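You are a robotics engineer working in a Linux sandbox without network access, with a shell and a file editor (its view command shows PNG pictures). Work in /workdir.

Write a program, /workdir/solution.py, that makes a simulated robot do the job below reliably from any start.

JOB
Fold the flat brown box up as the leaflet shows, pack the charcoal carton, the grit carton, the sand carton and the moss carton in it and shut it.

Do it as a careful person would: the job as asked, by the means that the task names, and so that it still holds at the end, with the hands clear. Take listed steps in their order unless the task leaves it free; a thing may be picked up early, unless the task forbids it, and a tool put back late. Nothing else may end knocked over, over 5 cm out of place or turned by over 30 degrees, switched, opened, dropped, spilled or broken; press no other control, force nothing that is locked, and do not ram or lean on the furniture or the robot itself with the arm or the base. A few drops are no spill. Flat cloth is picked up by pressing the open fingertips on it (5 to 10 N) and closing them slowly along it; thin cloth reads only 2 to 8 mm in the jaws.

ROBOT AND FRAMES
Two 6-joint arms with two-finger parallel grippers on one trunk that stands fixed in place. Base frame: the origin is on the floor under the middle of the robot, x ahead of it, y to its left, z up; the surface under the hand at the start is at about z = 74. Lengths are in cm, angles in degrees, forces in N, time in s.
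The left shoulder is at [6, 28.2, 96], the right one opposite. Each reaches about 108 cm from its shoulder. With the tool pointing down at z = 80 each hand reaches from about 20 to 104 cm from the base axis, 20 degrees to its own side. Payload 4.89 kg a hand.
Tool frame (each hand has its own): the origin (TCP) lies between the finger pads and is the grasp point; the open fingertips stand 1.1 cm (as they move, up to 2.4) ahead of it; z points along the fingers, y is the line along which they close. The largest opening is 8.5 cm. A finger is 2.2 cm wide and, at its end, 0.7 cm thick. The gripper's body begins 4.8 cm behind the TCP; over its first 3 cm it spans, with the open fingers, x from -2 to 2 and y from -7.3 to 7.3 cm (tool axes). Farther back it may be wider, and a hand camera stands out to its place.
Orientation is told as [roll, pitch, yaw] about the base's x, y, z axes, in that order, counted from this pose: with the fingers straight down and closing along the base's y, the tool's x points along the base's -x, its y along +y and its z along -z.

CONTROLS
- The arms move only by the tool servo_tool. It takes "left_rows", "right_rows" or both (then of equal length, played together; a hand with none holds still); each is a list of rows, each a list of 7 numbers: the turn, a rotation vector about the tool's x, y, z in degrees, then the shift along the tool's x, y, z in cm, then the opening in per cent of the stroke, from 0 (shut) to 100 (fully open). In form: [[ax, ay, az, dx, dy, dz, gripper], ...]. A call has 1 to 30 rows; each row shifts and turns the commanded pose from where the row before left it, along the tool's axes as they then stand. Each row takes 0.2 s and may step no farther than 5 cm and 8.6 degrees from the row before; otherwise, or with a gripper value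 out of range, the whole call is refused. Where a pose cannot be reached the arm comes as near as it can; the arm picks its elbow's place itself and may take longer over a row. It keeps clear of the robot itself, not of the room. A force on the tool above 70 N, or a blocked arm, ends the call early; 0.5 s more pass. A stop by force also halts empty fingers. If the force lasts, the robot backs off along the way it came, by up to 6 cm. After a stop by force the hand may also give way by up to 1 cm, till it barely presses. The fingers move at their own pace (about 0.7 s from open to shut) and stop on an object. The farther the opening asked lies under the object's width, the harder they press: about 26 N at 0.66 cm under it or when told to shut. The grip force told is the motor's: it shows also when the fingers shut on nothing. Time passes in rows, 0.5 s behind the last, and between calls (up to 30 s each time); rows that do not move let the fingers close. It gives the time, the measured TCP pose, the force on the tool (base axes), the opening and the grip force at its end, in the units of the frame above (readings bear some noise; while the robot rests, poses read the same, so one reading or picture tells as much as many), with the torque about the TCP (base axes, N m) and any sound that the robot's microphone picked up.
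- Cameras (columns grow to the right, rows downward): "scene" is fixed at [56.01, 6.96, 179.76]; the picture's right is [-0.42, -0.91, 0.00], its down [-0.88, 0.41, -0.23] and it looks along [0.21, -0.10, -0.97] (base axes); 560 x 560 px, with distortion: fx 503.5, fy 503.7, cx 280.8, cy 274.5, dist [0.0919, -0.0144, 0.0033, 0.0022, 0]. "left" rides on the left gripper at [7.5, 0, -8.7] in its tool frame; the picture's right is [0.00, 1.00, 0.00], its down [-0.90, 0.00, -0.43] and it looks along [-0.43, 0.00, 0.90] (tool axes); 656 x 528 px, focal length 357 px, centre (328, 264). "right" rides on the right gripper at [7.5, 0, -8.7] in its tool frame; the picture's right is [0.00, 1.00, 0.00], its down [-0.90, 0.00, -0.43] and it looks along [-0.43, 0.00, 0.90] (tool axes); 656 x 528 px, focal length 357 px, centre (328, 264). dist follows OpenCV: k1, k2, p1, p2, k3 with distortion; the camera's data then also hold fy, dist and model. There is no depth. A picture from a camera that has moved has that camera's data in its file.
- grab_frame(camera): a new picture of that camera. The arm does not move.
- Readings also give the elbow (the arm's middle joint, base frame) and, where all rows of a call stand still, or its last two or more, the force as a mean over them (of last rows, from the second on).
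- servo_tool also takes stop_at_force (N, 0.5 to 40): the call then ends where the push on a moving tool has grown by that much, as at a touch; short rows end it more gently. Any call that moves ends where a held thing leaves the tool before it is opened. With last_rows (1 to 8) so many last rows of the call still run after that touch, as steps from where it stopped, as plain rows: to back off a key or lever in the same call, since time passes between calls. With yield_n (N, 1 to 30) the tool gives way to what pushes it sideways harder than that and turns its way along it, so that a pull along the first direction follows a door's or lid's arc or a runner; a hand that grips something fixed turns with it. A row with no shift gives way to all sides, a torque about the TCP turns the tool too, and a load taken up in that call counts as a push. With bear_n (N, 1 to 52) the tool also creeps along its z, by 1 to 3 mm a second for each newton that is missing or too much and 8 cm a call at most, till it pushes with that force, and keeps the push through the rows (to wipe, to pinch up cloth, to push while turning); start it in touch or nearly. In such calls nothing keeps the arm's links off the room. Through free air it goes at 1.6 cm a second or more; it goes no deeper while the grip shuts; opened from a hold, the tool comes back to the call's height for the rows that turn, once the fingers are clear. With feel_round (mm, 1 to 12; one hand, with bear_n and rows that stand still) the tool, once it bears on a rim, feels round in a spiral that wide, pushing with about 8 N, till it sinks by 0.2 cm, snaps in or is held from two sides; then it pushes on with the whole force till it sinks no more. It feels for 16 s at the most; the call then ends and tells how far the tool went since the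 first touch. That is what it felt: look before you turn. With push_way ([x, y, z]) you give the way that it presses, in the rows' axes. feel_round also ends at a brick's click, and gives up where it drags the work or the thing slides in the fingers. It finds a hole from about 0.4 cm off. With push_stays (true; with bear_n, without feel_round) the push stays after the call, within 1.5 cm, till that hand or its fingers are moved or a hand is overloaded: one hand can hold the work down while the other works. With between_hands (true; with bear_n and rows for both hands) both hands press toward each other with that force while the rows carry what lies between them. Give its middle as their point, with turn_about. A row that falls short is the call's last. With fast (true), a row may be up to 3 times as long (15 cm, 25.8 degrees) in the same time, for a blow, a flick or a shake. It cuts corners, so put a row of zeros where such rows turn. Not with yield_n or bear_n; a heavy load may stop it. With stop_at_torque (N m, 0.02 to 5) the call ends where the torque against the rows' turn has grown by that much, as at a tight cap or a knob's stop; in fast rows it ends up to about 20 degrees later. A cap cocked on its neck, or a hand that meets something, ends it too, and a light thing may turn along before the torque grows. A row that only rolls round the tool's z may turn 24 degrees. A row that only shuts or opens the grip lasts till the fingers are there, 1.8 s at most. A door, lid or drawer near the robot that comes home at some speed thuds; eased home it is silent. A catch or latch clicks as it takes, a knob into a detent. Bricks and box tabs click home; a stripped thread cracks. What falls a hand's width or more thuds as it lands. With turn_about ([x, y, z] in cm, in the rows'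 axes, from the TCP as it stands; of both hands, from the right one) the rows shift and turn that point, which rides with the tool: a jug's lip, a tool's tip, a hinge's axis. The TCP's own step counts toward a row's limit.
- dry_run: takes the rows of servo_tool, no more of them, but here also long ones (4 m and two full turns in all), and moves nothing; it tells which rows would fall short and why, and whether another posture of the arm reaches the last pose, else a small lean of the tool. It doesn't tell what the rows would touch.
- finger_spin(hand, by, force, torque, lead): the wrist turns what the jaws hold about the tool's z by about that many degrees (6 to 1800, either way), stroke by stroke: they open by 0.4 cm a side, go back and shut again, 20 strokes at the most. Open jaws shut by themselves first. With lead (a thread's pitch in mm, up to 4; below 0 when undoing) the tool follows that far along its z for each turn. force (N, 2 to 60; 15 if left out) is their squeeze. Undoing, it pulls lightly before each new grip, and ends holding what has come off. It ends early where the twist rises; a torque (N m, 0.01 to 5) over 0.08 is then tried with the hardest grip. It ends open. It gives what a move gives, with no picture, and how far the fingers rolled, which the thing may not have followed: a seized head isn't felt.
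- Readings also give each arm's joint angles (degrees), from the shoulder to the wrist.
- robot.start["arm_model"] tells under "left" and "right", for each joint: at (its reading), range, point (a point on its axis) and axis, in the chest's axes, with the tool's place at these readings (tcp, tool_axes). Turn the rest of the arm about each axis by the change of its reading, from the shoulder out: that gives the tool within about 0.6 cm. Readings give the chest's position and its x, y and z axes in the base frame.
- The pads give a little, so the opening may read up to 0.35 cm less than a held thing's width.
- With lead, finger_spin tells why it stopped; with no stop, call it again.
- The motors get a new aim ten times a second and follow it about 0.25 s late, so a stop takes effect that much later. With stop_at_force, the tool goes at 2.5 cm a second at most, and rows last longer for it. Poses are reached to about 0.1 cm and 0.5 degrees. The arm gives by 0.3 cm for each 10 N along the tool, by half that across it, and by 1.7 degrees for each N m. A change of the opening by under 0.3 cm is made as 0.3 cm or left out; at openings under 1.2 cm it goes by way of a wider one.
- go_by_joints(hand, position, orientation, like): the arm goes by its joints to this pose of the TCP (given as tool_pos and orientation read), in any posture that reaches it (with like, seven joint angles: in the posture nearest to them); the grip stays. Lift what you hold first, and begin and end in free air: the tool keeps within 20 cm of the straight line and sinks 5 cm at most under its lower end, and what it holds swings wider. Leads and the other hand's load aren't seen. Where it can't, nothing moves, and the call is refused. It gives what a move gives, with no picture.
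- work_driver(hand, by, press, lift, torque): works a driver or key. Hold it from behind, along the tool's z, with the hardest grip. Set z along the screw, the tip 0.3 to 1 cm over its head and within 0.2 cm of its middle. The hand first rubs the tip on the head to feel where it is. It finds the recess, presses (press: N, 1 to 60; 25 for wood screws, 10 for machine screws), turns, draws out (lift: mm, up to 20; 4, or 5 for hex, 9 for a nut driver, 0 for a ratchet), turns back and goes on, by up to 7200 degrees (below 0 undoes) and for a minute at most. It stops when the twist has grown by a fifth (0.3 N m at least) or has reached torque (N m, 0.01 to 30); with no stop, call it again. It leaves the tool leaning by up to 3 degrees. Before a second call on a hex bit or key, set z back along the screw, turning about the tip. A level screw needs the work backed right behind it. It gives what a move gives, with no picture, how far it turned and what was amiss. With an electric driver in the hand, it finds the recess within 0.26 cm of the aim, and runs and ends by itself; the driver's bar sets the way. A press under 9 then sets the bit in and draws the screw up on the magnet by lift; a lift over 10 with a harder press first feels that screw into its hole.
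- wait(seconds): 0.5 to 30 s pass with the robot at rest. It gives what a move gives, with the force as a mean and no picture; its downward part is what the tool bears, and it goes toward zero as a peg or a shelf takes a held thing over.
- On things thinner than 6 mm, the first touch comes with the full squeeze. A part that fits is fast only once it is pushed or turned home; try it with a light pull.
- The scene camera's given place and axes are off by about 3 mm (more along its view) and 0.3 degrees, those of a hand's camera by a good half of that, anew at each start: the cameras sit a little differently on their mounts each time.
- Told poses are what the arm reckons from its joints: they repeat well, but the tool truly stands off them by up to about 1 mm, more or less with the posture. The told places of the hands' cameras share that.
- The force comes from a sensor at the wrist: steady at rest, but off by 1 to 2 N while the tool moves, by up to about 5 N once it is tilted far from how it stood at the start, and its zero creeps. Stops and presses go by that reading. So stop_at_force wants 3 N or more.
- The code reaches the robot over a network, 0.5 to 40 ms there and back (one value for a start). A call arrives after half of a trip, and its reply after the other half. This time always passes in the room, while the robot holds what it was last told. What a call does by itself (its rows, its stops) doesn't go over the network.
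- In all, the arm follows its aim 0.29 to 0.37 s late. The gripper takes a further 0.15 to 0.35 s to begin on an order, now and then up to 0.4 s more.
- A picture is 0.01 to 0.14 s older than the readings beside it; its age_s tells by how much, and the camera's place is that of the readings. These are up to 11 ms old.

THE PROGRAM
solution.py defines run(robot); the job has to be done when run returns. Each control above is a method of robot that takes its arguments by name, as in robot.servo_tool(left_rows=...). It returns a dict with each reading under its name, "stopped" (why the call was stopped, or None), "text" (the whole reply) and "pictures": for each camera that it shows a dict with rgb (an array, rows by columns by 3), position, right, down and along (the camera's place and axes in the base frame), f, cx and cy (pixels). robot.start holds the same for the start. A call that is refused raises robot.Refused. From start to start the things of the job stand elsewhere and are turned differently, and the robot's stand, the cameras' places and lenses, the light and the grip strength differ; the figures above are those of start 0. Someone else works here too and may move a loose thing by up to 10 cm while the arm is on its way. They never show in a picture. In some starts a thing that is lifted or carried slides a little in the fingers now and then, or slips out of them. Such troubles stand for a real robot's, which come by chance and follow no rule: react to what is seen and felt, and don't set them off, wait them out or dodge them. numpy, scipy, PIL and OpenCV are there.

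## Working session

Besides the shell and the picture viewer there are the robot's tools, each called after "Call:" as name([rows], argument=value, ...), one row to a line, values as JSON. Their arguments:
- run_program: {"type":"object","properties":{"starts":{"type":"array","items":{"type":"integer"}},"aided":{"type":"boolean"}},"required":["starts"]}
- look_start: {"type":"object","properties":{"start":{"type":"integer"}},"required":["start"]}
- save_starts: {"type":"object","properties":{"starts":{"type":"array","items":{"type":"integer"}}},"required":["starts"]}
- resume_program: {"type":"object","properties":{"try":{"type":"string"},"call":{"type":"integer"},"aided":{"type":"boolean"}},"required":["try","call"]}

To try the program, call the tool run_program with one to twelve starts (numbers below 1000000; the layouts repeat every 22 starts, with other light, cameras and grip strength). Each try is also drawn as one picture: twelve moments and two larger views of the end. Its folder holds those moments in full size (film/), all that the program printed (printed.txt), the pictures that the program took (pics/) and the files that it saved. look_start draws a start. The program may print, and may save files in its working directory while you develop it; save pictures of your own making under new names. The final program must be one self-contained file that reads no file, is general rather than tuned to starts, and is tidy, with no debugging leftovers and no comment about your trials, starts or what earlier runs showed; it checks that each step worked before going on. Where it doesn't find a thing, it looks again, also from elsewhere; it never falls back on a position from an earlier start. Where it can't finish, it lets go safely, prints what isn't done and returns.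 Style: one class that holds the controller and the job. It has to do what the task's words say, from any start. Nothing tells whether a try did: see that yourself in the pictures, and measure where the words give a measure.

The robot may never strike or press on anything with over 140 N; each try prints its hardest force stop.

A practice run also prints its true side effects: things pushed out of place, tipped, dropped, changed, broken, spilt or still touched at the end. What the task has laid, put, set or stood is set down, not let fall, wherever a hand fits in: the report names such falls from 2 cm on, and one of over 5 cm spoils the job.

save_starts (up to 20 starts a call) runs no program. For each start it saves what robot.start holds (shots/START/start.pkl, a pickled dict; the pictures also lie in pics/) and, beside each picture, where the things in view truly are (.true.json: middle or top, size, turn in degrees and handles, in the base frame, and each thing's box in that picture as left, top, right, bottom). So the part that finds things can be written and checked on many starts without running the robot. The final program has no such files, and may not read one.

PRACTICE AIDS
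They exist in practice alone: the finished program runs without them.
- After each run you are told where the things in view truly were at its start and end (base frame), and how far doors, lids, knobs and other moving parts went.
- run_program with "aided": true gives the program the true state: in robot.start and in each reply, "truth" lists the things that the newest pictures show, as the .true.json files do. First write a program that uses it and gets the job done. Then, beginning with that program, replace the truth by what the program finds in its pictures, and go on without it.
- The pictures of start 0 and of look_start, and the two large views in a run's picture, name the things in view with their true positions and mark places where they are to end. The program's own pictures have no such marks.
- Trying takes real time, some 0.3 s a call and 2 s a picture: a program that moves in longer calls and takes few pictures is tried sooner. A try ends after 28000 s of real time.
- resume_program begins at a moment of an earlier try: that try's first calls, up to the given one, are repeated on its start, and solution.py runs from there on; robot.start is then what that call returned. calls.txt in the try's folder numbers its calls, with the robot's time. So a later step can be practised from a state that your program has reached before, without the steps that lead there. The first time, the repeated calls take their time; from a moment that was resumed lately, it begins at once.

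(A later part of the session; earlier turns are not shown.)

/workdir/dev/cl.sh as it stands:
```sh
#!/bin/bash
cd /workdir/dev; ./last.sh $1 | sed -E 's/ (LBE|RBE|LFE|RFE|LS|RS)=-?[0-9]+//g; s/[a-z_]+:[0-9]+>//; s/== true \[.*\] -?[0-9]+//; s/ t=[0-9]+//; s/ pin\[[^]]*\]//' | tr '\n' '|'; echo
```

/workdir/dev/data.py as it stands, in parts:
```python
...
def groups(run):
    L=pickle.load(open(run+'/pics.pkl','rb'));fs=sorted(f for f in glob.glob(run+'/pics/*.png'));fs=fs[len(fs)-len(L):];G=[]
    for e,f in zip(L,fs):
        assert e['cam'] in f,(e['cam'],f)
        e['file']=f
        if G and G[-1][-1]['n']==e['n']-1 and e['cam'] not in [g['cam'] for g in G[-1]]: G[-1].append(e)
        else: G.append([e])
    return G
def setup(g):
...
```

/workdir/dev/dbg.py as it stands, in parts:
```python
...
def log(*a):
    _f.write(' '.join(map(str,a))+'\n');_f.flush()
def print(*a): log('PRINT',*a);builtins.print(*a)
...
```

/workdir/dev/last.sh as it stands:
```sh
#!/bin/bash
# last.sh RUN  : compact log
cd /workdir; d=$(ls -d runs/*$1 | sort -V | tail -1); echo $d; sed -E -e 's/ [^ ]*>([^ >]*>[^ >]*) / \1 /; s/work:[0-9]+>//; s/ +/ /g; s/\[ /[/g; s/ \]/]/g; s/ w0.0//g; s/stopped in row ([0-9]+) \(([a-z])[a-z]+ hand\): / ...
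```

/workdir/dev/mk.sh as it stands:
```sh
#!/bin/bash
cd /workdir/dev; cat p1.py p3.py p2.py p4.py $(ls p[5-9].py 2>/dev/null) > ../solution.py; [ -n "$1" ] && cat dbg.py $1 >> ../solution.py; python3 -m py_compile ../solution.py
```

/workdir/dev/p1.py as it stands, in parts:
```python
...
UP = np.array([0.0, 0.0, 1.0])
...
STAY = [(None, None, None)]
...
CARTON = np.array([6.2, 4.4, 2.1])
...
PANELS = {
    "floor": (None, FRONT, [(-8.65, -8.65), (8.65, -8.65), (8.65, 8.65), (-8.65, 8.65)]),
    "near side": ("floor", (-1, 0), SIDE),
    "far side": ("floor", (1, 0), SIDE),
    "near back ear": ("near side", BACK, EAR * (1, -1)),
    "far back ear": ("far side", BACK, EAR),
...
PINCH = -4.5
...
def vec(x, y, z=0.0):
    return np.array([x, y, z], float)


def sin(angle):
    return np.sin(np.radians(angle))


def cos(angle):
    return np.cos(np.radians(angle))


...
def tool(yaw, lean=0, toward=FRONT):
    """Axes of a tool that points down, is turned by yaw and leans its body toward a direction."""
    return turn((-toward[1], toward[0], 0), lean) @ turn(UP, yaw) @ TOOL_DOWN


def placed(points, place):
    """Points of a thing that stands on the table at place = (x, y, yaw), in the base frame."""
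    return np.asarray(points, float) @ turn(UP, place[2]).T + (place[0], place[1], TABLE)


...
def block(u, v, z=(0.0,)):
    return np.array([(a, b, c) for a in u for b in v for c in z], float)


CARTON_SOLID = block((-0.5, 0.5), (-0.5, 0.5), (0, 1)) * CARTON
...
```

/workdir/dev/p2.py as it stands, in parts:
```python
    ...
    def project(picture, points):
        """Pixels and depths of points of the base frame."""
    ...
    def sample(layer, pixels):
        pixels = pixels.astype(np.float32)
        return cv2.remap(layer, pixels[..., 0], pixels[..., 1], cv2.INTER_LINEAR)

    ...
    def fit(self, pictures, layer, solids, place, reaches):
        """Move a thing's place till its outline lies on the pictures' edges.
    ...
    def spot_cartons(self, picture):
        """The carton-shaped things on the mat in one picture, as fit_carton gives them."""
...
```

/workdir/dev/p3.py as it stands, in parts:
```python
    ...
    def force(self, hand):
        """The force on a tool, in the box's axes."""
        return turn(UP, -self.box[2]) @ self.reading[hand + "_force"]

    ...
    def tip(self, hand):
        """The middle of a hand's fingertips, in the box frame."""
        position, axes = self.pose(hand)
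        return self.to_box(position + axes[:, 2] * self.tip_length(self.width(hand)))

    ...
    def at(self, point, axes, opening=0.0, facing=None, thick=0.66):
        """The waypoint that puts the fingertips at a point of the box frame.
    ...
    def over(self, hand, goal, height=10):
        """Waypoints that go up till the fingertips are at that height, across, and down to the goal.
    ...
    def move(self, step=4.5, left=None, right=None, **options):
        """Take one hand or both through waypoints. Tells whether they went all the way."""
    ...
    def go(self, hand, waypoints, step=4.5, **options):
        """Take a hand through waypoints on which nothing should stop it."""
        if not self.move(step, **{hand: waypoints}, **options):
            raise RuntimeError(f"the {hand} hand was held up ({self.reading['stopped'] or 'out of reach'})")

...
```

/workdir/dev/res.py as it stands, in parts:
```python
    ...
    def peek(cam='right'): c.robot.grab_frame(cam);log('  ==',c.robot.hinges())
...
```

```bash
cd /workdir/dev && ./last.sh 056_start0 | sed -n '/raise_front_wall/,$p' | cut -c1-170 | head -40; echo ------; ./last.sh 056_start21 | grep -E 'BOX|CARTONS|PRINT' | cut -c1-190 | head -50
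```

```text
62 t=144 raise_front_wall:909>crack:838 l [0.03 21.04 0.03] F[-1.1 1.6 5.4] pin[-6 2 35] 
63 t=146 raise_front_wall:909>crack:841 l [0.06 20.16 0.03] F[0.4 8.5 5.5] pin[-6 2 34] 
64 t=147 raise_front_wall:909>crack:841 l [0.09 20.03 0.02] F[-0.9 16.3 7.3] pin[-5 1 34] 
65 t=148 raise_front_wall:909>crack:841 l [0.13 19.99 0.03] F[-0.2 18.8 7.7] pin[-5 -0 34] 
66 t=151 raise_front_wall:909>crack:848 l [0.12 17.56 4.46] F[0.8 9. 7.2] pin[-4 -2 34] 
67 t=157 raise_front_wall:909>crack:856 l [0.04 17.82 4.02] F[-2. 6.9 4.6] pin[-4 -3 34] 
68 t=163 attempt:1065>raise_front_wall:912 l [-4.52 11.02 4.09] F[-0.7 1. 3.1] pin[-5 -1 34] 
69 t=164 attempt:1065>raise_front_wall:915 l [-4.52 9.39 4.04] F[-0. 2.5 2.7] pin[-5 -0 34] 
70 t=166 attempt:1065>raise_front_wall:915 l [-4.48 9.17 4.05] F[-0. 2.4 2.2] pin[-5 -1 35] 
71 t=167 attempt:1065>raise_front_wall:915 l [-4.52 9.02 3.99] F[0.9 2.7 2.6] pin[-5 -0 34] 
72 t=169 attempt:1065>raise_front_wall:915 l [-4.49 8.78 4.01] F[0.3 2. 2.6] pin[-5 -0 35] 
PRINT Setback: the front wall did not come up.
73 t=171 withdraw:1050>release:245 r [0.11 -3.46 7.31] F[-1.2 0.9 0.7] 
74 t=172 attempt:1069>withdraw:1052 l [-4.42 8.79 4.02] F[0.2 0.7 2.9] w1.16 
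75 t=175 attempt:1069>withdraw:1053 l [-4.51 8.73 24.09] F[1.1 0.6 0.8] w1.2 
76 t=176 attempt:1069>withdraw:1052 r [0.12 -3.46 7.3] F[-0.8 0.8 0.5] w1.2 
77 t=178 attempt:1069>withdraw:1053 r [0.08 -3.48 24.38] F[-1.2 1. 0.8] w1.2 
78 t=181 find_things:599>survey:558 l [4.43 19.92 38.95] F[1.1 0.6 0.7] w8.48 r [3.13 -26.1 38.87] F[-0.6 0. -0.2] w8.48 
 BOX True [70.21 -19.82 2.69] true [70.2, -19.8, 74.1] 3 FW=23 IW=80 LBE=89 LS=84 RBE=89 RS=85 WT=1
 CARTONS True charcoal [79.9 17.33 55.64] e[0.1 -0.07] grit [97.71 10.4 79.65] e[0.11 0.] sand [81.01 8.09 38.65] e[0.31 0.19] moss [68.82 11.4 -6.63] e[0.02 -0.]
82 t=184 raise_front_wall:908>pin:811 l [0.91 18.02 20.02] F[0.5 1.2 0.1] 
83 t=188 pin:812>press:232 r [0.01 -3.56 2.58] F[-0.8 0.8 1.3] 
84 t=189 pin:812>press:233 r [0. -3.58 1.14] F[-1. 1.3 1.1] 
85 t=191 pin:812>press:234 r [0.06 -3.6 0.83] F[-10.6 3.5 35.7] 
 BOX True [70.42 -19.59 2.09] true [70.2, -19.8, 74.1] 3 FW=23 IW=80 LBE=88 LS=84 RBE=89 RFE=89 RS=85 WT=1
88 t=193 raise_front_wall:909>crack:838 l [-0.12 21.15 0.04] F[-0.4 1.1 3.8] pin[-9 4 36] 
89 t=195 raise_front_wall:909>crack:841 l [-0.02 20.03 0.02] F[-0.1 2.8 4.4] pin[-9 4 35] 
90 t=196 raise_front_wall:909>crack:841 l [-0.05 19.55 0.02] F[1.1 3.9 5.5] pin[-9 4 35] 
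91 t=197 raise_front_wall:909>crack:841 l [-0.1 19.01 0.02] F[0.5 4.2 5.7] pin[-9 3 35] 
92 t=199 raise_front_wall:909>crack:841 l [-0.04 18.49 0.03] F[0.2 3.2 5.2] pin[-9 4 35] 
93 t=200 raise_front_wall:909>crack:841 l [-0.05 18.05 0.04] F[-0.4 4.6 6.6] pin[-9 3 35] 
94 t=201 raise_front_wall:909>crack:841 l [-0.02 17.61 0.02] F[-1.6 5.8 9.2] pin[-8 3 35] 
95 t=204 raise_front_wall:909>crack:848 l [-0.08 15.91 4.21] F[0.2 0.1 -0.2] pin[-8 4 34] 
96 t=211 raise_front_wall:909>crack:856 l [-0.12 17.74 3.78] F[-0.4 -0.2 -0.1] pin[-8 3 35] 
97 t=217 attempt:1065>raise_front_wall:912 l [-4.58 10.79 4.51] F[-0.8 -4. 9.] pin[-7 3 34] 
98 t=218 attempt:1065>raise_front_wall:915 l [-4.58 9.49 4.04] F[1.2 0.2 2.2] pin[-7 4 34] 
 == true [70.3, -19.8, 74.1] 3 FW=5 IW=130 LBE=88 LS=84 RBE=88 RFE=89 RS=85 WT=1
100 t=224 finish_front_wall:979>roll_front_wall:936 l [-4.5 7.79 4.85] F[0.4 0.1 1.2] w3.16 pin[-7 3 35] 
101 t=225 finish_front_wall:979>roll_front_wall:939 l [-4.53 7.72 4.1] F[0.8 0.1 0.5] w2.84 pin[-7 3 35] 
102 t=227 finish_front_wall:979>roll_front_wall:939 l [-4.54 7.34 2.61] F[0.1 0.3 0.1] w3.36 pin[-7 3 34] 
------
 BOX True [81.41 -23.47 -1.09] true [81.3, -23.6, 74.1] -1 
 CARTONS False grit [74.15 5.54 -39.97] e[-0.05 -0.16] sand [101.54 10.24 -62.3] e[0.04 -0.36] moss [88.36 4.98 -83.98] e[-0.04 -0.22]
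 BOX True [81.45 -23.5 -1.12] true [81.3, -23.6, 74.1] -1 
 CARTONS False grit [74.19 5.57 -40.34] e[-0.01 -0.13] sand [101.56 10.27 -62.12] e[0.06 -0.33] moss [88.29 4.96 -83.73] e[-0.11 -0.24]
 BOX True [81.41 -23.5 -1.11] true [81.3, -23.6, 74.1] -1 
 CARTONS False charcoal [104.07 -33.44 11.83] e[22.97 -49.44] grit [74.27 5.69 -39.33] e[0.07 -0.01] moss [88.4 5.02 -82.06] e[0. -0.18]
 BOX True [81.45 -23.52 -1.12] true [81.3, -23.6, 74.1] -1 
 CARTONS False charcoal [82.32 16.47 68.37] e[1.22 0.47] grit [74.26 5.51 -40.74] e[0.06 -0.19] moss [88.37 4.92 -82.89] e[-0.03 -0.28]
 BOX True [81.45 -23.51 -1.12] true [81.3, -23.6, 74.1] -1 
 CARTONS False grit [74.23 5.71 -39.94] e[0.03 0.01] sand [101.58 10.24 -61.18] e[0.08 -0.36] moss [88.36 4.99 -83.1] e[-0.04 -0.21]
PRINT Setback: the box and the cartons were not all found.
 BOX True [81.44 -23.51 -1.12] true [81.3, -23.6, 74.1] -1 
 CARTONS True charcoal [104.12 -33.55 11.52] e[23.02 -49.55] grit [74.22 5.69 -39.99] e[0.02 -0.01] sand [101.58 10.24 -61.21] e[0.08 -0.36] moss [88.36 4.99 -83.21] e[-0.04 -0.21]
 BOX True [69.68 -22.41 -1.09] true [69.7, -22.5, 74.2] -1 
 BOX True [69.63 -22.44 -1.02] true [69.7, -22.5, 74.1] -1 
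 BOX True [70.02 -22.42 -1.27] true [69.9, -22.6, 74.1] -1 LBE=-44 LFE=-44 LS=95 RBE=-44 RFE=-44 RS=95
 BOX True [70. -22.42 -1.25] true [69.9, -22.6, 74.1] -1 LBE=90 LFE=-44 LS=83 RBE=89 RFE=-44 RS=85
 BOX True [69.9 -22.4 -1.16] true [69.9, -22.5, 74.1] -1 LBE=90 LFE=-44 LS=83 RBE=89 RFE=-44 RS=85
 BOX False [69.9 -22.4 -1.16] true [69.9, -22.6, 74.1] -1 LBE=90 LFE=89 LS=84 RBE=89 RFE=89 RS=84
PRINT Setback: the front wall did not come up.
 BOX True [70.09 -23.35 -0.53] true [70.1, -23.5, 74.1] 0 FW=22 IW=81 LBE=90 LFE=89 LS=84 RBE=89 RFE=89 RS=84 WT=1
 CARTONS False grit [74.31 5.93 -39.53] e[0.11 0.23] sand [101.65 10.6 -60.73] e[0.15 0.] moss [88.43 5.29 -82.48] e[0.03 0.09]
 BOX True [69.98 -23.35 -0.34] true [70.1, -23.5, 74.1] 0 FW=22 IW=81 LBE=90 LFE=89 LS=84 RBE=89 RFE=89 RS=84 WT=1
 CARTONS False grit [74.33 5.8 -40.05] e[0.13 0.1] sand [101.71 10.58 -62.01] e[0.21 -0.02] moss [88.42 5.23 -83.79] e[0.02 0.03]
 BOX True [70.22 -23.36 -0.8] true [70.1, -23.5, 74.1] 0 FW=22 IW=81 LBE=90 LFE=89 LS=84 RBE=89 RFE=89 RS=84 WT=1
 CARTONS False charcoal [103.83 -33.48 11.99] e[22.73 -49.48] grit [74.29 5.79 -40.27] e[0.09 0.09] moss [88.47 5.26 -81.61] e[0.07 0.06]
 BOX True [70.18 -23.34 -0.74] true [70.1, -23.5, 74.1] 0 FW=22 IW=81 LBE=90 LFE=89 LS=84 RBE=89 RFE=89 RS=84 WT=1
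 CARTONS False grit [74.42 5.82 -39.22] e[0.22 0.12] moss [88.51 5.25 -83.07] e[0.11 0.05]
 BOX True [70.14 -23.36 -0.65] true [70.1, -23.5, 74.1] 0 FW=22 IW=81 LBE=90 LFE=89 LS=84 RBE=89 RFE=89 RS=84 WT=1
 CARTONS True charcoal [103.91 -33.52 11.51] e[22.81 -49.52] grit [74.36 5.94 -39.57] e[0.16 0.24] sand [101.71 10.59 -60.84] e[0.21 -0.01] moss [88.47 5.28 -82.1] e[0.07 0.08]
 BOX True [70.29 -23.34 -1.08] true [70.1, -23.5, 74.1] 0 FW=22 IW=81 LBE=90 LFE=89 LS=84 RBE=89 RFE=89 RS=84 WT=1
PRINT Setback: the inner wall did not come down against the front wall.
 BOX True [70.07 -23.18 -0.79] true [70.1, -23.3, 74.1] -1 FW=13 IW=80 LBE=90 LFE=89 LS=84 RBE=89 RFE=89 RS=84
 CARTONS True charcoal [103.9 -33.52 11.33] e[22.8 -49.52] grit [74.35 5.91 -40.15] e[0.15 0.21] sand [101.68 10.58 -61.07] e[0.18 -0.02] moss [88.47 5.26 -82.65] e[0.07 0.06]
 BOX False [70.07 -23.18 -0.79] true [70.1, -23.3, 74.1] -1 FW=13 IW=80 LBE=90 LFE=89 LS=84 RBE=89 RFE=89 RS=85
PRINT Setback: the inner wall did not come down against the front wall.
 BOX True [70.13 -22.5 -0.67] true [70.2, -22.6, 74.1] -1 FW=10 IW=92 LBE=90 LFE=89 LS=84 RBE=89 RFE=89 RS=85 WT=8
 CARTONS False grit [74.39 5.92 -39.77] e[0.19 0.22] sand [101.76 10.57 -61.09] e[0.26 -0.03] moss [88.52 5.25 -82.72] e[0.12 0.05]
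 BOX True [70.11 -22.5 -0.67] true [70.2, -22.6, 74.1] -1 FW=10 IW=92 LBE=90 LFE=89 LS=84 RBE=89 RFE=89 RS=85 WT=8
 CARTONS False grit [74.36 5.78 -40.29] e[0.16 0.08] sand [101.72 10.57 -61.54] e[0.22 -0.03] moss [88.45 5.23 -83.89] e[0.05 0.03]
 BOX True [70.1 -22.48 -0.6] true [70.2, -22.6, 74.1] -1 FW=10 IW=92 LBE=90 LFE=89 LS=84 RBE=89 RFE=89 RS=85 WT=8
 CARTONS False grit [74.31 5.92 -39.21] e[0.11 0.22] moss [88.45 5.33 -82.08] e[0.05 0.13]
 BOX True [70.11 -22.5 -0.63] true [70.2, -22.6, 74.1] -1 FW=10 IW=92 LBE=90 LFE=89 LS=84 RBE=89 RFE=89 RS=85 WT=8
 CARTONS False grit [74.46 5.85 -38.33] e[0.26 0.15] moss [88.51 5.22 -82.83] e[0.11 0.02]
 BOX True [70.13 -22.49 -0.65] true [70.2, -22.6, 74.1] -1 FW=10 IW=92 LBE=90 LFE=89 LS=84 RBE=89 RFE=89 RS=85 WT=8
 CARTONS False grit [74.36 5.88 -40.14] e[0.16 0.18] sand [101.72 10.55 -61.25] e[0.22 -0.05] moss [88.51 5.24 -82.91] e[0.11 0.04]
PRINT Setback: the box and the cartons were not all found.
 BOX True [70.12 -22.5 -0.65] true [70.2, -22.6, 74.1] -1 FW=10 IW=92 LBE=90 LFE=89 LS=84 RBE=89 RFE=89 RS=85 WT=8
 CARTONS False grit [74.36 5.89 -39.77] e[0.16 0.19] sand [101.72 10.55 -61.48] e[0.22 -0.05] moss [88.5 5.23 -82.43] e[0.1 0.03]
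 BOX True [70.13 -22.51 -0.68] true [70.2, -22.6, 74.1] -1 FW=10 IW=92 LBE=90 LFE=89 LS=84 RBE=89 RFE=89 RS=85 WT=8
```

```bash
cd /workdir/dev && cat data.py show.py mont.py; ls ../runs/056_start21/pics | head -30; ls ../runs | tail -30; nproc; free -g
```

```text
import glob,os,sys,time
from common import *
exec(''.join(open(f'/workdir/dev/{f}').read() for f in ['p1.py','p3.py','p2.py','p4.py']+sorted(os.path.basename(g) for g in glob.glob('/workdir/dev/p[5-9].py'))))
np.set_printoptions(precision=2,suppress=True,linewidth=200)
def groups(run):
    L=pickle.load(open(run+'/pics.pkl','rb'));fs=sorted(f for f in glob.glob(run+'/pics/*.png'));fs=fs[len(fs)-len(L):];G=[]
    for e,f in zip(L,fs):
        assert e['cam'] in f,(e['cam'],f)
        e['file']=f
        if G and G[-1][-1]['n']==e['n']-1 and e['cam'] not in [g['cam'] for g in G[-1]]: G[-1].append(e)
        else: G.append([e])
    return G
def setup(g):
    B=BoxPacker.__new__(BoxPacker);e=g[-1]
    B.width=lambda h:e['width'][h];B.box=e['box'].copy();B.creases=e['creases'];B.packed=e['packed'];B.mat_near,B.mat_left=e['mat'];B.cartons={}
    P=[B.analyse(loadpic(x['file']),x['cam']) for x in g];B.pressing=e.get('pressing');B.clicks=e.get('clicks')
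    if 'mount' in e: P=[B.remount(p,e['mount'][p['camera']]) for p in P]
    if B.mat_near is None: B.measure_mat(P[:2])
    T=e['T'];b=T.get('flat brown box')
    return B,P,(np.array([*b['centre'][:2],wrap(b['yaw']-180)]) if b else None),{k[:-7]:np.array([*t['centre'][:2],t['yaw']]) for k,t in T.items() if 'carton' in k}
from data import *
def show(B,P,solids,place,out='a.png',layer='warmth',reach=1.0,scale=1):
    ims=[]
    for p in P:
        im=np.ascontiguousarray(np.asarray(p['rgb'])[...,::-1]).copy()
        S=[placed(s,place) for s in solids]
        pts,n=B.outline(p,S)
        if len(pts):
            for q in B.project(p,pts)[0]: cv2.circle(im,tuple(int(round(x)) for x in q),1,(0,0,255),-1)
            e,n,o,_=B.edges(p,layer,S,reach)
            for q in B.project(p,e)[0]+n*o[:,None]: cv2.circle(im,tuple(int(round(x)) for x in q),1,(0,255,0),-1)
        ims.append(cv2.resize(im,None,fx=528/im.shape[0]*scale,fy=528/im.shape[0]*scale))
    cv2.imwrite(out,np.hstack(ims))
import sys,cv2,numpy as np
# mont.py out cols scale files...
out,cols,sc=sys.argv[1],int(sys.argv[2]),float(sys.argv[3])
ims=[]
for f in sys.argv[4:]:
    im=cv2.resize(cv2.imread(f),None,fx=sc,fy=sc,interpolation=cv2.INTER_AREA if sc<1 else cv2.INTER_CUBIC)
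    cv2.putText(im,f.split('/')[-1][:-4],(4,16),0,.5,(0,0,255),1);ims.append(im)
H=max(i.shape[0] for i in ims);W=max(i.shape[1] for i in ims)
ims=[cv2.copyMakeBorder(i,0,H-i.shape[0],0,W-i.shape[1],0) for i in ims]
while len(ims)%cols: ims.append(ims[0]*0)
cv2.imwrite(out,np.vstack([np.hstack(ims[i:i+cols]) for i in range(0,len(ims),cols)]))
000_left.json
000_left.png
000_right.json
000_right.png
000_scene.json
000_scene.png
002_left.json
002_left.png
003_right.json
003_right.png
004_scene.json
004_scene.png
006_left.json
006_left.png
007_right.json
007_right.png
008_scene.json
008_scene.png
010_left.json
010_left.png
011_right.json
011_right.png
012_scene.json
012_scene.png
014_left.json
014_left.png
015_right.json
015_right.png
016_scene.json
016_scene.png
037_start2
037_start4
038_start19
038_start2
038_start4
039_start4
040_start4
041_start4
042_start4
043_start4
044_start19
044_start2
044_start4
044_start8
045_start8
046_start8
047_start8
048_start8
049_start8
050_start8
051_start8
052_start8
053_start8
054_start19
054_start2
054_start8
055_start2
056_start0
056_start21
056_start7
2
               total        used        free      shared  buff/cache   available
Mem:               3           0           3           0           0           3
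Swap:              0           0           0
```

```bash
cd /workdir/dev && cat > t.py <<'E'
from data import *
G=groups('../runs/056_start21')
ims=[]
for g in (G[0],G[2]):
    B,P,t,C=setup(g)
    p=P[0]
    ims.append(np.hstack([np.asarray(p['rgb'])[...,::-1],cv2.cvtColor(((p['carton']+1)*127).astype(np.uint8),cv2.COLOR_GRAY2BGR)]))
    for n,c in C.items():
        top = placed(block(np.linspace(-2.8, 2.8, 9), np.linspace(-1.9, 1.9, 7), (CARTON[2],)), c)
        for p in P:
            px=B.project(p,top)[0][None]
            print(n,p['camera'],np.median(B.sample(p['colour'],px)[0],0),np.median(B.sample(p['smooth'],px)[0],0), 'mat',np.median(p['smooth'][p['mat']>0],0))
p=P[1]
ims.append(np.hstack([np.asarray(p['rgb'])[...,::-1],cv2.cvtColor(((p['carton']+1)*127).astype(np.uint8),cv2.COLOR_GRAY2BGR)]))
cv2.imwrite('a.png',np.vstack(ims))
E
python3 t.py
```

```text
charcoal left [ 0.04 -0.01] [ 84.93 105.81 113.8 ] mat [ 88.39 121.74 138.86]
charcoal right [0. 0.] [0. 0. 0.] mat [ 84.91 101.24 104.18]
charcoal scene [ 0.13 -0.  ] [51.85 55.99 57.34] mat [ 79.23  98.15 104.84]
grit left [ 0.66 -0.02] [115.63 170.89 238.78] mat [ 88.39 121.74 138.86]
grit right [0.19 0.  ] [ 57.75 117.36 182.46] mat [ 84.91 101.24 104.18]
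grit scene [ 0.16 -0.02] [ 88.38  96.19 104.25] mat [ 79.23  98.15 104.84]
sand left [-1.99  0.83] [204.87 207.58  51.72] mat [ 88.39 121.74 138.86]
sand right [-1.15  0.51] [246.96 225.61  68.29] mat [ 84.91 101.24 104.18]
sand scene [-1.93  0.8 ] [226.7  203.84  37.13] mat [ 79.23  98.15 104.84]
moss left [-0.1   0.65] [ 98.82 191.47 116.75] mat [ 88.39 121.74 138.86]
moss right [0.03 0.41] [142.   208.64 132.54] mat [ 84.91 101.24 104.18]
moss scene [-0.03  0.72] [ 95.5  190.34  90.37] mat [ 79.23  98.15 104.84]
charcoal left [ 0.04 -0.01] [ 97.56 111.2  117.55] mat [ 83.42 114.62 130.24]
charcoal right [0. 0.] [0. 0. 0.] mat [69.46 82.77 84.4 ]
charcoal scene [ 0.08 -0.01] [58.22 62.89 64.98] mat [ 93.1  116.32 126.57]
grit left [0.62 0.01] [122.64 179.92 244.98] mat [ 83.42 114.62 130.24]
grit right [0. 0.] [0. 0. 0.] mat [69.46 82.77 84.4 ]
grit scene [1.22 0.07] [ 75.99 139.22 230.33] mat [ 93.1  116.32 126.57]
sand left [-0.85  0.31] [218.25 226.43 122.49] mat [ 83.42 114.62 130.24]
sand right [0. 0.] [0. 0. 0.] mat [69.46 82.77 84.4 ]
sand scene [-2.23  0.94] [229.02 216.24  38.45] mat [ 93.1  116.32 126.57]
moss left [-0.03  0.5 ] [118.55 204.41 142.55] mat [ 83.42 114.62 130.24]
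moss right [0. 0.] [0. 0. 0.] mat [69.46 82.77 84.4 ]
moss scene [-0.12  0.78] [104.74 204.73  97.35] mat [ 93.1  116.32 126.57]
```

View /workdir/dev/a.png

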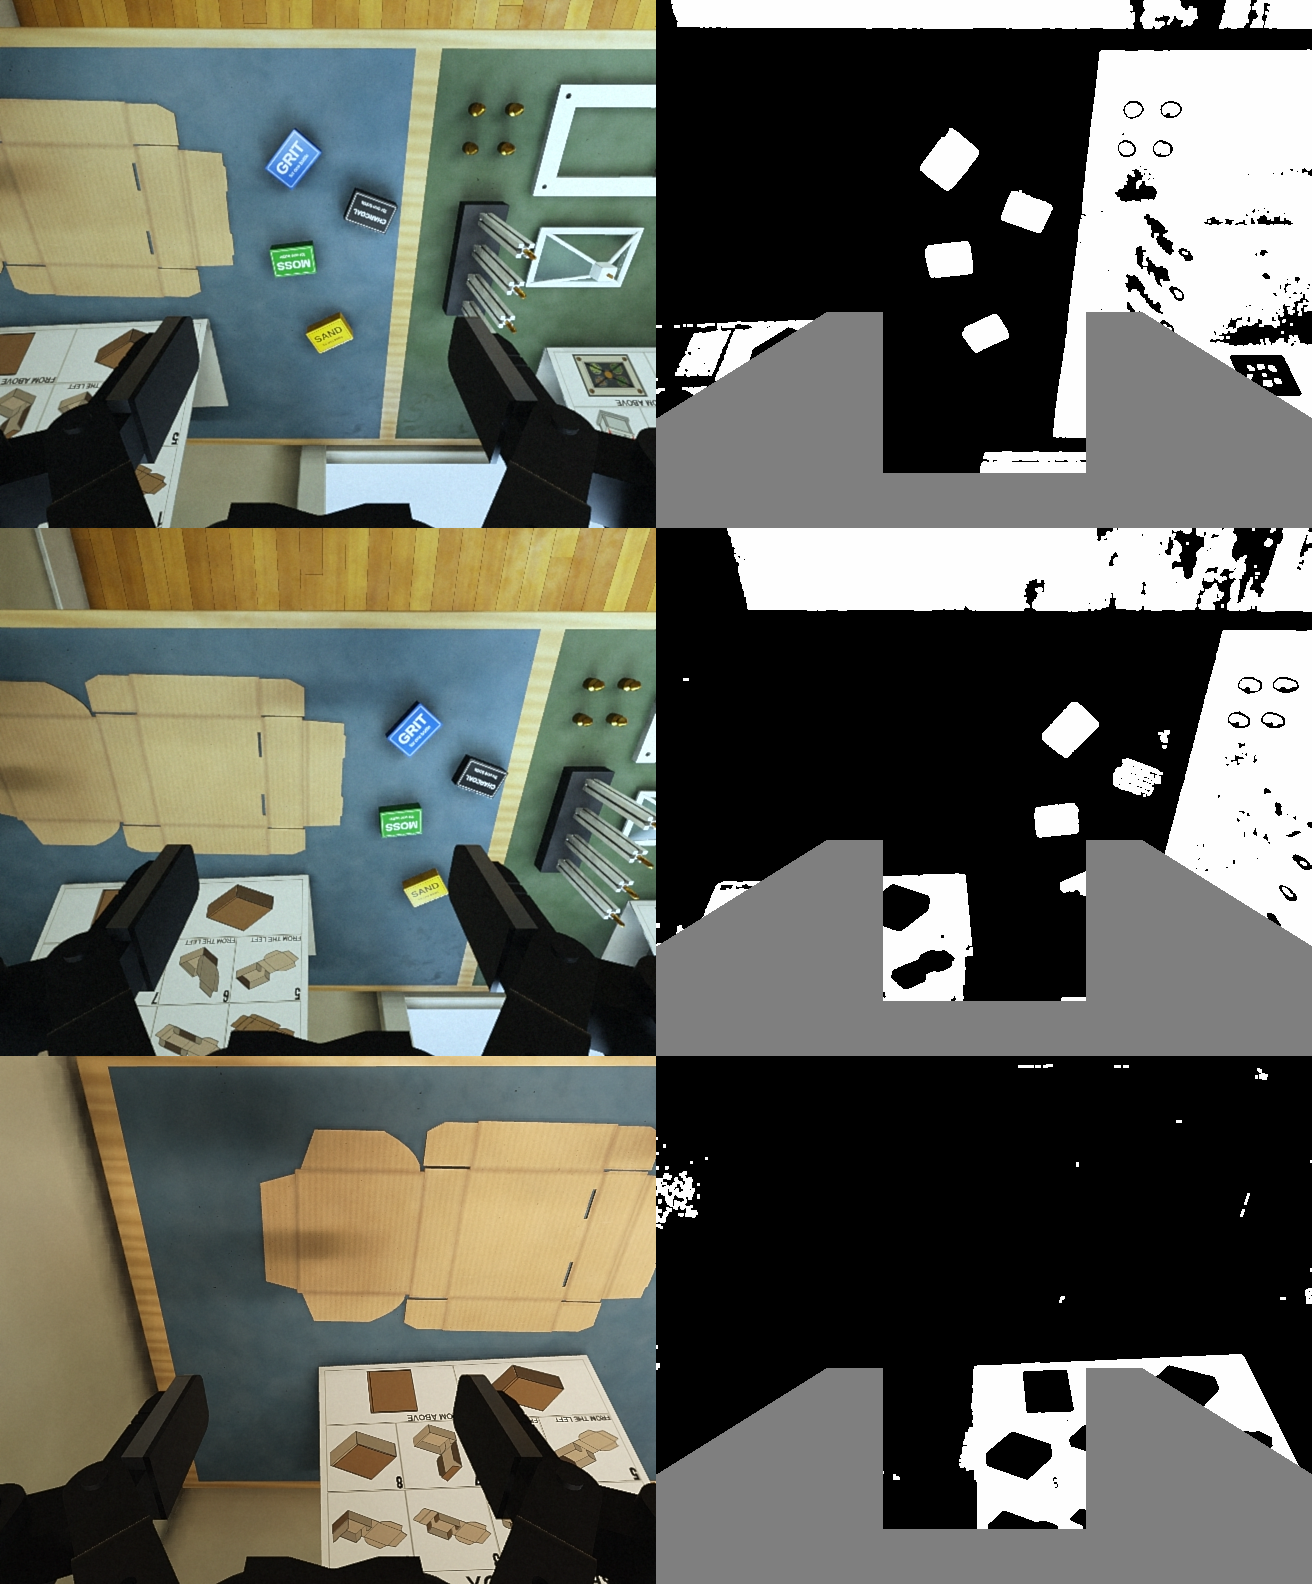

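```bash
cd /workdir/dev && cat > t.py <<'E'
from data import *
G=groups('../runs/056_start21')
for g in G[:4]:
    B,P,t,C=setup(g)
    print(B.mat_near,B.mat_left)
    for p in P:
        print(p['camera'],[(a.round(1),b.round(2),round(c,2)) for a,b,c in B.spot_cartons(p)])
        print('   ',B.fit([p],'carton',[CARTON_SOLID],C['charcoal'],(1.2,.7,.4)),C['charcoal'])
E
python3 t.py
```

```text
61.75 20.25
left [(array([ 74.1,   5.5, -40. ]), array([ 0.61, -0.02]), 1.0), (array([101.5,  10.2, -62.3]), array([-1.95,  0.81]), 1.0), (array([ 88.4,   5. , -84. ]), array([-0.12,  0.59]), 1.0)]
    (array([  81.32,   15.86, -119.67]), 23, 0.5348837209302325) [  81.1   16.  -110. ]
right [(array([ 88.6,   5.4, -83.6]), array([0.03, 0.37]), 1.0), (array([101.8,  10.8, -60.5]), array([-1.16,  0.52]), 0.96), (array([75.6,  6.1, 51. ]), array([0.78, 0.02]), 0.67)]
    (array([  81.1,   16. , -110. ]), 0, 0.0) [  81.1   16.  -110. ]
scene [(array([81.1, 15.5, 68.1]), array([ 0.1, -0. ]), 0.91), (array([101.7,  10. , -60. ]), array([-1.82,  0.79]), 1.0)]
    (array([  81.12,   15.45, -112.26]), 42, 0.9130434782608695) [  81.1   16.  -110. ]
61.75 20.25
left [(array([ 74.2,   5.6, -40.3]), array([0.7, 0. ]), 1.0), (array([ 88.3,   5. , -83.7]), array([-0.08,  0.57]), 1.0), (array([101.6,  10.3, -62.1]), array([-1.28,  0.51]), 0.8)]
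    (array([  80.6 ,   15.76, -109.55]), 23, 0.5) [  81.1   16.  -110. ]
right [(array([104.3, -33.6,  10. ]), array([-0.03,  0.01]), 0.7)]
    (array([  81.1,   16. , -110. ]), 0, 0.0) [  81.1   16.  -110. ]
scene [(array([81.1, 15.5, 69.1]), array([0.1, 0. ]), 0.85), (array([101.7,  10. , -59.5]), array([-1.81,  0.76]), 1.0), (array([ 74.3,   5.1, -40. ]), array([0.96, 0.04]), 1.0), (array([ 88.5,   4.6, -82.8]), array([-0.03,  0.66]), 1.0)]
    (array([  81.13,   15.49, -111.61]), 40, 0.8695652173913043) [  81.1   16.  -110. ]
61.75 20.25
left [(array([ 74.3,   5.7, -39.3]), array([0.65, 0.01]), 0.95), (array([ 88.4,   5. , -82.1]), array([-0.05,  0.47]), 1.0), (array([102. , -12.4, -86.9]), array([-0.14,  0.01]), 0.59)]
    (array([  80.94,   15.8 , -113.72]), 23, 0.5) [  81.1   16.  -110. ]
right [(array([104.1, -33.4,  11.8]), array([-0.03,  0.01]), 0.76)]
    (array([  81.1,   16. , -110. ]), 0, 0.0) [  81.1   16.  -110. ]
scene [(array([81.1, 15.4, 67.1]), array([ 0.06, -0.01]), 0.85), (array([101.7,  10. , -60.1]), array([-2.11,  0.94]), 1.0), (array([ 74.3,   5.1, -40.5]), array([0.99, 0.07]), 1.0), (array([ 88.5,   4.6, -82.8]), array([-0.11,  0.73]), 1.0)]
    (array([  81.11,   15.41, -113.2 ]), 37, 0.8043478260869565) [  81.1   16.  -110. ]
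61.75 20.25
left [(array([ 74.3,   5.5, -40.7]), array([0.69, 0.02]), 0.89), (array([ 88.4,   4.9, -82.9]), array([-0.07,  0.56]), 1.0), (array([82.3, 16.5, 68.4]), array([-0.  , -0.02]), 0.68), (array([102. , -12.5, -87.4]), array([-0.18,  0.01]), 0.57)]
    (array([  82.05,   16.57, -121.08]), 16, 0.5161290322580645) [  81.1   16.  -110. ]
right [(array([104.4, -33.6,   8.4]), array([-0.03,  0.01]), 0.61)]
    (array([  81.1,   16. , -110. ]), 0, 0.0) [  81.1   16.  -110. ]
scene [(array([81.1, 15.4, 67.5]), array([ 0.06, -0.01]), 0.87), (array([101.7,  10. , -59.9]), array([-2.13,  0.93]), 1.0), (array([ 74.3,   5.1, -40.1]), array([1.  , 0.07]), 1.0), (array([ 88.5,   4.6, -82.7]), array([-0.1 ,  0.76]), 1.0)]
    (array([  81.12,   15.42, -112.8 ]), 38, 0.8260869565217391) [  81.1   16.  -110. ]
```

```bash
cd /workdir/dev && sed -n 55,63p ../runs/056_start0/calls.txt | cut -c1-100; python3 res.py 056_start0 61 <<'E'
c.creases.update({n:90 for n in PANELS if 'ear' in n})
hand='left';crease=vec(0,8.65);out=vec(0,1);length=11.05;axes=tool(0);push=11
def edge(r,z,ax=axes): return c.at(crease+r*out+z*UP,ax,facing=out)
c.go(hand,c.over(hand,edge(length+.7,1),8)+[edge(length+.7,z) for z in (.3,-.2,-.2)])
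zero,radius,depth=c.force(hand)@out,length-.03*push,-.2
for _ in range(6):
    c.go(hand,[edge(radius,depth)]*2,step=.4)
    missing,height=push-(c.force(hand)@out-zero),c.tip(hand)[2]
    if missing<2 and height<.06: break
    radius-=np.clip(.045*missing,0,.5);depth-=np.clip(height,0,.3)
log('radius',radius,depth);peek()
for a in (2,4,6,8,11,14,18,22,27,32,38,45,52,60):
    c.go(hand,[edge(radius*cos(a),depth+radius*sin(a))],step=.4);peek()
E
```

```text
55 127.9 s servo_tool
56 129.9 s servo_tool
57 132.1 s servo_tool
58 137.5 s servo_tool
59 139.6 s servo_tool
60 141.4 s servo_tool
61 141.4 s grab_frame
62 143.9 s servo_tool
63 145.5 s servo_tool
056_start0 [ 69.99 -18.76   1.68] {'near side': 90, 'far side': 90, 'near back ear': 90, 'far back ear': 90, 'near front ear': 90, 'far front ear': 90} floor from the back
```

Call:
resume_program(try="056_start0", call=61, aided=true)

```text
start 0: the program ran to its end; ended at 162 s after 32 calls; force stops 0; side effects: kit box is still touched; picture: runs/057_start0/film.png
truly, at the start (base frame, cm): flat brown box middle [81.8, -15.7, 74.2], turned -174.0 degrees; charcoal carton middle [79.8, 17.4, 75.0], turned 56.0 degrees; flat brown box inside top [81.8, -15.8, 74.3], turned -174.0 degrees; grit carton middle [97.6, 10.4, 75.0], turned -100.0 degrees; sand carton middle [80.7, 7.9, 75.0], turned 39.0 degrees; moss carton middle [68.8, 11.4, 75.0], turned 173.0 degrees; corner post middle [81.8, 36.5, 81.9], turned -90.0 degrees; finial middle [68.2, 33.4, 75.4], turned -90.0 degrees; finial middle [72.8, 33.4, 75.4], turned -90.0 degrees; finial middle [68.2, 38.0, 75.4], turned -90.0 degrees; finial middle [72.8, 38.0, 75.4], turned -90.0 degrees; flat brown box right back ear middle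 [71.7, -28.0, 74.2], turned to -0.0 degrees (shut 90.0, open 0.0); corner post middle [86.4, 36.5, 81.9], turned -90.0 degrees; flat brown box right side middle [70.5, -16.8, 74.2], turned to -0.0 degrees (shut 90.0, open 0.0); flat brown box right lid wing middle [73.8, -39.1, 74.1], turned to -0.0 degrees (shut 90.0, open 0.0); corner post middle [91.0, 36.5, 81.9], turned -90.0 degrees
truly, at the end (base frame, cm): flat brown box middle [70.1, -19.0, 74.1], turned -178.0 degrees; charcoal carton middle [79.8, 17.4, 75.0], turned 56.0 degrees; flat brown box inside top [70.1, -19.1, 74.3], turned -178.0 degrees; grit carton middle [97.6, 10.4, 75.0], turned -100.0 degrees; sand carton middle [80.7, 7.9, 75.0], turned 39.0 degrees; moss carton middle [68.8, 11.4, 75.0], turned 173.0 degrees; flat brown box left back ear middle [76.4, -27.1, 77.1], turned to 89.3 degrees (shut 90.0, open 0.0); flat brown box back wall middle [70.5, -30.3, 74.1], turned to 0.3 degrees (shut 90.0, open 0.0); flat brown box right back ear middle [64.4, -27.5, 77.1], turned to 89.1 degrees (shut 90.0, open 0.0); flat brown box left side middle [79.1, -18.7, 76.8], turned to 83.6 degrees (shut 90.0, open 0.0); flat brown box right side middle [61.2, -19.3, 76.8], turned to 84.6 degrees (shut 90.0, open 0.0); flat brown box wall top middle [69.6, -4.7, 74.2], turned to 2.0 degrees (shut 90.0, open 0.0); flat brown box inner wall middle [69.5, -1.7, 74.3], turned to -1.6 degrees (shut 90.0, open 0.0); flat brown box front wall middle [69.7, -7.6, 74.2], turned to 0.3 degrees (shut 90.0, open 0.0); flat brown box right front ear middle [63.9, -10.8, 77.1], turned to 89.4 degrees (shut 90.0, open 0.0); flat brown box left front ear middle [75.9, -10.5, 77.1], turned to 90.7 degrees (shut 90.0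, open 0.0)
truly, parts that move: flat brown box right back ear turns from 90 (shut) to 0 (open) degrees: -0 at the start, -78.9 to 165.5 on the way, 89.1 at the end; flat brown box right side turns from 90 (shut) to 0 (open) degrees: -0 at the start, -0.1 to 161.2 on the way, 84.6 at the end; flat brown box right lid wing turns from 90 (shut) to 0 (open) degrees: -0 at the start, -0 to 0.4 on the way, 0.4 at the end; flat brown box inner wall turns from 90 (shut) to 0 (open) degrees: 0 at the start, -1.6 to 14.1 on the way, -1.6 at the end; flat brown box lid turns from 90 (shut) to 0 (open) degrees: 0.1 at the start, -0.2 to 0.1 on the way, -0.2 at the end; flat brown box wall top turns from 90 (shut) to 0 (open) degrees: -0 at the start, -0 to 15.7 on the way, 2 at the end; flat brown box back wall turns from 90 (shut) to 0 (open) degrees: -0.1 at the start, -0.1 to 0.3 on the way, 0.3 at the end; flat brown box front wall turns from 90 (shut) to 0 (open) degrees: 0 at the start, 0 to 14.1 on the way, 0.3 at the end
```

```bash
cd /workdir/dev && ./cl.sh start0
```

```text
runs/057_start0|1 l [0.07 21.14 0.03] F[-1.8 1.4 6.4] |2 l [0.09 20.2 0.04] F[-0.3 4.8 5.2] |3 l [0.09 20.12 0.05] F[-2. 11.4 8.5] |radius 10.380585307569948 -0.24001812469874723| |5 l [0.1 20.09 0.06] F[-0.3 8.9 0.3] | |7 l [0.12 20.09 0.3] F[-0.5 8.5 -0.5] | |9 l [0.11 20.01 0.73] F[1.2 9.4 0.4] |  FW=2 IW=2 WT=2|11 l [0.13 19.98 1.03] F[1.6 9.8 -0.1] |  FW=2 IW=3 WT=3|13 l [0.11 19.9 1.65] F[1.1 8. 0.3] |  FW=4 IW=5 WT=5|15 l [0.1 19.78 2.18] F[1.1 8.4 0.4] |  FW=5 IW=6 WT=7|17 l [0.11 19.52 2.96] F[-0.2 7.5 1.1] |  FW=7 IW=9 WT=9|19 l [0.11 19.29 3.56] F[1. 7.6 0.8] |  FW=9 IW=10 WT=10|21 l [0.12 18.91 4.44] F[1.2 6.3 0.8] |  FW=12 IW=12 WT=12|23 l [0.14 18.4 5.17] F[1.2 7.4 0.4] |  FW=14 IW=14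 WT=16|25 l [0.09 17.52 6.11] F[-0.1 0.8 -0.7] |  IW=-2 WT=2|27 l [0.09 16.7 7.08] F[0.3 0.4 0.1] |  IW=-2 WT=2|29 l [0.03 15.72 7.9] F[-0.2 0.6 -0.3] |  IW=-2 WT=2|31 l [0.06 14.49 8.73] F[-0.1 -0.2 -0.7] |  IW=-2 WT=2|
```

```bash
cd /workdir/dev && cat > head1.txt <<'E'
hand='left';crease=vec(0,8.65);out=vec(0,1);length=11.05;axes=tool(0);push=12
def edge(r,z,ax=axes): return c.at(crease+r*out+z*UP,ax,facing=out)
c.go(hand,c.over(hand,edge(length+.7,1),8)+[edge(length+.7,z) for z in (.3,-.2,-.2)])
zero,radius,depth=c.force(hand)@out,length-.03*push,-.2
for _ in range(6):
    c.go(hand,[edge(radius,depth)]*2,step=.4)
    missing,height=push-(c.force(hand)@out-zero),c.tip(hand)[2]
    if missing<2 and height<.06: break
    radius-=np.clip(.045*missing,0,.5);depth-=np.clip(height,0,.3)
log('radius',radius,depth)
def corner(v,z,lean,u=0):
    ax=tool(0,lean);return c.at(vec(u,v,z)+.66*ax[:,1],ax)
E
(cat head1.txt; cat <<'E'
c.go(hand,[edge(radius*cos(a),depth+radius*sin(a)) for a in range(2,21,2)],step=.5);peek()
for d,z in ((1.2,4.3),(1.8,5.0),(2.25,5.15),(2.7,5.2),(3.4,5.3)):
    c.go(hand,[edge(radius-d,depth+z)],step=.4);peek()
c.go(hand,[edge(12,5),corner(20.7,1.0,30),corner(20.7,.85,30)],step=1);peek()
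for v,z in ((19,.9),(17.5,1.3),(16,1.7),(15,2)):
    c.go(hand,[corner(v,z,30)],step=.5);peek()
for a in (25,35,45,55,65):
    c.go(hand,[corner(8.65+6.7*cos(a),6.7*sin(a),30)],step=.5);peek()
E
) | python3 res.py 056_start0 61
```

```text
056_start0 [ 69.99 -18.76   1.68] {'near side': 90, 'far side': 90, 'near back ear': 90, 'far back ear': 90, 'near front ear': 90, 'far front ear': 90} floor from the back
```

Call:
resume_program(try="056_start0", call=61, aided=true)

```text
start 0: the program ran to its end; ended at 169 s after 35 calls; force stops 0; side effects: kit box is still touched; kit box inner is still touched; picture: runs/058_start0/film.png
truly, at the start (base frame, cm): flat brown box middle [81.8, -15.7, 74.2], turned -174.0 degrees; charcoal carton middle [79.8, 17.4, 75.0], turned 56.0 degrees; flat brown box inside top [81.8, -15.8, 74.3], turned -174.0 degrees; grit carton middle [97.6, 10.4, 75.0], turned -100.0 degrees; sand carton middle [80.7, 7.9, 75.0], turned 39.0 degrees; moss carton middle [68.8, 11.4, 75.0], turned 173.0 degrees; corner post middle [81.8, 36.5, 81.9], turned -90.0 degrees; finial middle [68.2, 33.4, 75.4], turned -90.0 degrees; finial middle [72.8, 33.4, 75.4], turned -90.0 degrees; finial middle [68.2, 38.0, 75.4], turned -90.0 degrees; finial middle [72.8, 38.0, 75.4], turned -90.0 degrees; flat brown box right back ear middle [71.7, -28.0, 74.2], turned to -0.0 degrees (shut 90.0, open 0.0); corner post middle [86.4, 36.5, 81.9], turned -90.0 degrees; flat brown box right side middle [70.5, -16.8, 74.2], turned to -0.0 degrees (shut 90.0, open 0.0); flat brown box right lid wing middle [73.8, -39.1, 74.1], turned to -0.0 degrees (shut 90.0, open 0.0); corner post middle [91.0, 36.5, 81.9], turned -90.0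 degrees
truly, at the end (base frame, cm): flat brown box middle [70.1, -19.0, 74.1], turned -178.0 degrees; charcoal carton middle [79.8, 17.4, 75.0], turned 56.0 degrees; flat brown box inside top [70.1, -19.1, 74.3], turned -178.0 degrees; grit carton middle [97.6, 10.4, 75.0], turned -100.0 degrees; sand carton middle [80.7, 7.9, 75.0], turned 39.0 degrees; moss carton middle [68.8, 11.4, 75.0], turned 173.0 degrees; flat brown box inner wall middle [69.7, -7.5, 81.5], turned to 6.1 degrees (shut 90.0, open 0.0); flat brown box wall top middle [69.7, -7.0, 78.6], turned to 42.0 degrees (shut 90.0, open 0.0); flat brown box front wall middle [69.8, -8.6, 76.2], turned to 51.2 degrees (shut 90.0, open 0.0); flat brown box left back ear middle [76.4, -27.1, 77.1], turned to 89.3 degrees (shut 90.0, open 0.0); flat brown box back wall middle [70.5, -30.3, 74.1], turned to 0.2 degrees (shut 90.0, open 0.0); flat brown box right back ear middle [64.4, -27.5, 77.1], turned to 89.1 degrees (shut 90.0, open 0.0); flat brown box right front ear middle [63.9, -10.8, 77.1], turned to 89.4 degrees (shut 90.0, open 0.0); flat brown box left front ear middle [75.9, -10.5, 77.1], turned to 90.7 degrees (shut 90.0, open 0.0); flat brown box left side middle [79.1, -18.7, 76.8], turned to 83.6 degrees (shut 90.0, open 0.0); flat brown box right side middle [61.2, -19.3, 76.8], turned to 84.6 degrees (shut 90.0, open 0.0)
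truly, parts that move: flat brown box right back ear turns from 90 (shut) to 0 (open) degrees: -0 at the start, -0 to 89.2 on the way, 89.1 at the end; flat brown box right side turns from 90 (shut) to 0 (open) degrees: -0 at the start, -0 to 84.6 on the way, 84.6 at the end; flat brown box right lid wing turns from 90 (shut) to 0 (open) degrees: -0 at the start, -0 to -0 on the way, -0 at the end; flat brown box left back ear turns from 90 (shut) to 0 (open) degrees: 89.4 at the start, 89.3 to 89.4 on the way, 89.3 at the end; flat brown box back wall turns from 90 (shut) to 0 (open) degrees: 0.2 at the start, 0.2 to 0.2 on the way, 0.2 at the end; flat brown box left side turns from 90 (shut) to 0 (open) degrees: 83.6 at the start, 83.6 to 83.6 on the way, 83.6 at the end; flat brown box left front ear turns from 90 (shut) to 0 (open) degrees: 90.7 at the start, 90.7 to 90.7 on the way, 90.7 at the end; flat brown box right front ear turns from 90 (shut) to 0 (open) degrees: 89.4 at the start, 89.4 to 89.4 on the way, 89.4 at the end
```

```bash
cd /workdir/dev && ./cl.sh start0
```

```text
runs/058_start0|1 l [0.06 21.15 0.02] F[-1.8 1.4 6.4] |2 l [0.08 20.18 0.] F[-2.3 4.7 5.3] |3 l [0.1 20.11 0.03] F[-2. 11.7 6.7] |radius 10.299227735884193 -0.20000724988721857|4 l [0.08 19.39 3.3] F[-0.3 8. 1.4] |  FW=7 IW=10 WT=11|6 l [0.1 18.74 4.17] F[-1.5 9.4 3.1] |  FW=6 IW=15 WT=20|8 l [0.11 18.07 4.83] F[2.1 6.3 2.4] |  FW=5 IW=15 WT=30|10 l [0.11 17.62 5.04] F[0.4 6.3 2.6] |  FW=3 IW=15 WT=39|12 l [0.13 17.17 5.06] F[0.1 5.4 2.5] |  IW=15 WT=47|14 l [0.1 16.48 5.35] F[-1. 6.8 7.4] |  IW=15 WT=55|16 l [0.04 21.4 0.51] F[0.2 0.3 1.1] |  WT=24|18 l [0.05 19.7 0.53] F[0.5 1.2 0.8] |  WT=24|20 l [0.07 18.22 0.94] F[1. 2.4 0.5] |  FW=3 IW=3 WT=31|22 l [0.07 16.75 1.35] F[-0.2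 2.5 0.8] |  FW=6 IW=6 WT=41|24 l [0.08 15.86 1.65] F[1.3 5.7 2.2] |  FW=5 IW=9 WT=49|26 l [0.09 15.57 2.36] F[1.4 3.8 0.1] |  FW=12 IW=8 WT=47|28 l [0.09 14.92 3.35] F[1.5 3.4 0.6] |  FW=21 IW=8 WT=46|30 l [0.06 14.19 4.23] F[0. 3.8 0.7] |  FW=31 IW=7 WT=44|32 l [0.07 13.32 5.06] F[1.3 3.7 0.8] |  FW=41 IW=6 WT=42|34 l [0.08 12.22 5.7] F[0. 4.2 2.9] |  FW=51 IW=6 WT=42|
```

```bash
cd /workdir/dev && cat > head2.txt <<'E'
def fork(v,z,lean,opening):
    ax=tool(0,lean);return c.at(vec(PINCH,v,z)+ax[:,1]*opening/2,ax,opening)
def heel(v,z,lean,opening):
    ax=tool(0,lean);return c.at(vec(PINCH,v,z)-ax[:,1]*opening/2,ax,opening)
hand='left'
E
(cat head1.txt head2.txt; cat <<'E'
c.go(hand,[edge(radius*cos(a),depth+radius*sin(a)) for a in range(2,21,2)]+[edge(radius-d,depth+z) for d,z in ((1.2,4.3),(1.8,5.0),(2.25,5.15),(2.7,5.2),(3.2,5.3))],step=.5)
c.go(hand,[edge(12,5),corner(21,1.0,30,PINCH),corner(21,.85,30,PINCH)],step=1)
c.go(hand,[corner(v,z,30,PINCH) for v,z in ((19,.9),(17.5,1.3),(16,1.7),(15,2))],step=.6);peek()
c.go(hand,[corner(8.65+6.7*cos(a),.3+6.7*sin(a),30,PINCH) for a in range(25,76,10)],step=.6);peek()
for a in (85,93,100):
    c.go(hand,[corner(8.65+6.7*cos(a),.3+6.7*sin(a),30,PINCH)],step=.5);peek()
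c.go(hand,[heel(8.4,6.5,24,o) for o in np.linspace(.5,4.5,9)],step=.5);peek()
for s in ((8.6,5.4,20,4.5),(8.6,4.3,18,4.5)):
    c.move(.4,left=[heel(*s)]);peek()
for s in ((4.4,4.8,16,4.3),(4.7,3.9,12,4),(5.2,3,8,3.6),(5.8,2.2,4,3),(6.4,1.3,0,2.4)):
    c.move(.4,left=[fork(*s)]*2);peek()
for v in (7.9,8.3):
    c.move(left=[c.at((PINCH,v,1.0),tool(0))]*4);peek()
c.move(left=[(None,None,3)]+STAY*4);peek()
E
) | python3 res.py 056_start0 61
```

```text
056_start0 [ 69.99 -18.76   1.68] {'near side': 90, 'far side': 90, 'near back ear': 90, 'far back ear': 90, 'near front ear': 90, 'far front ear': 90} floor from the back
```

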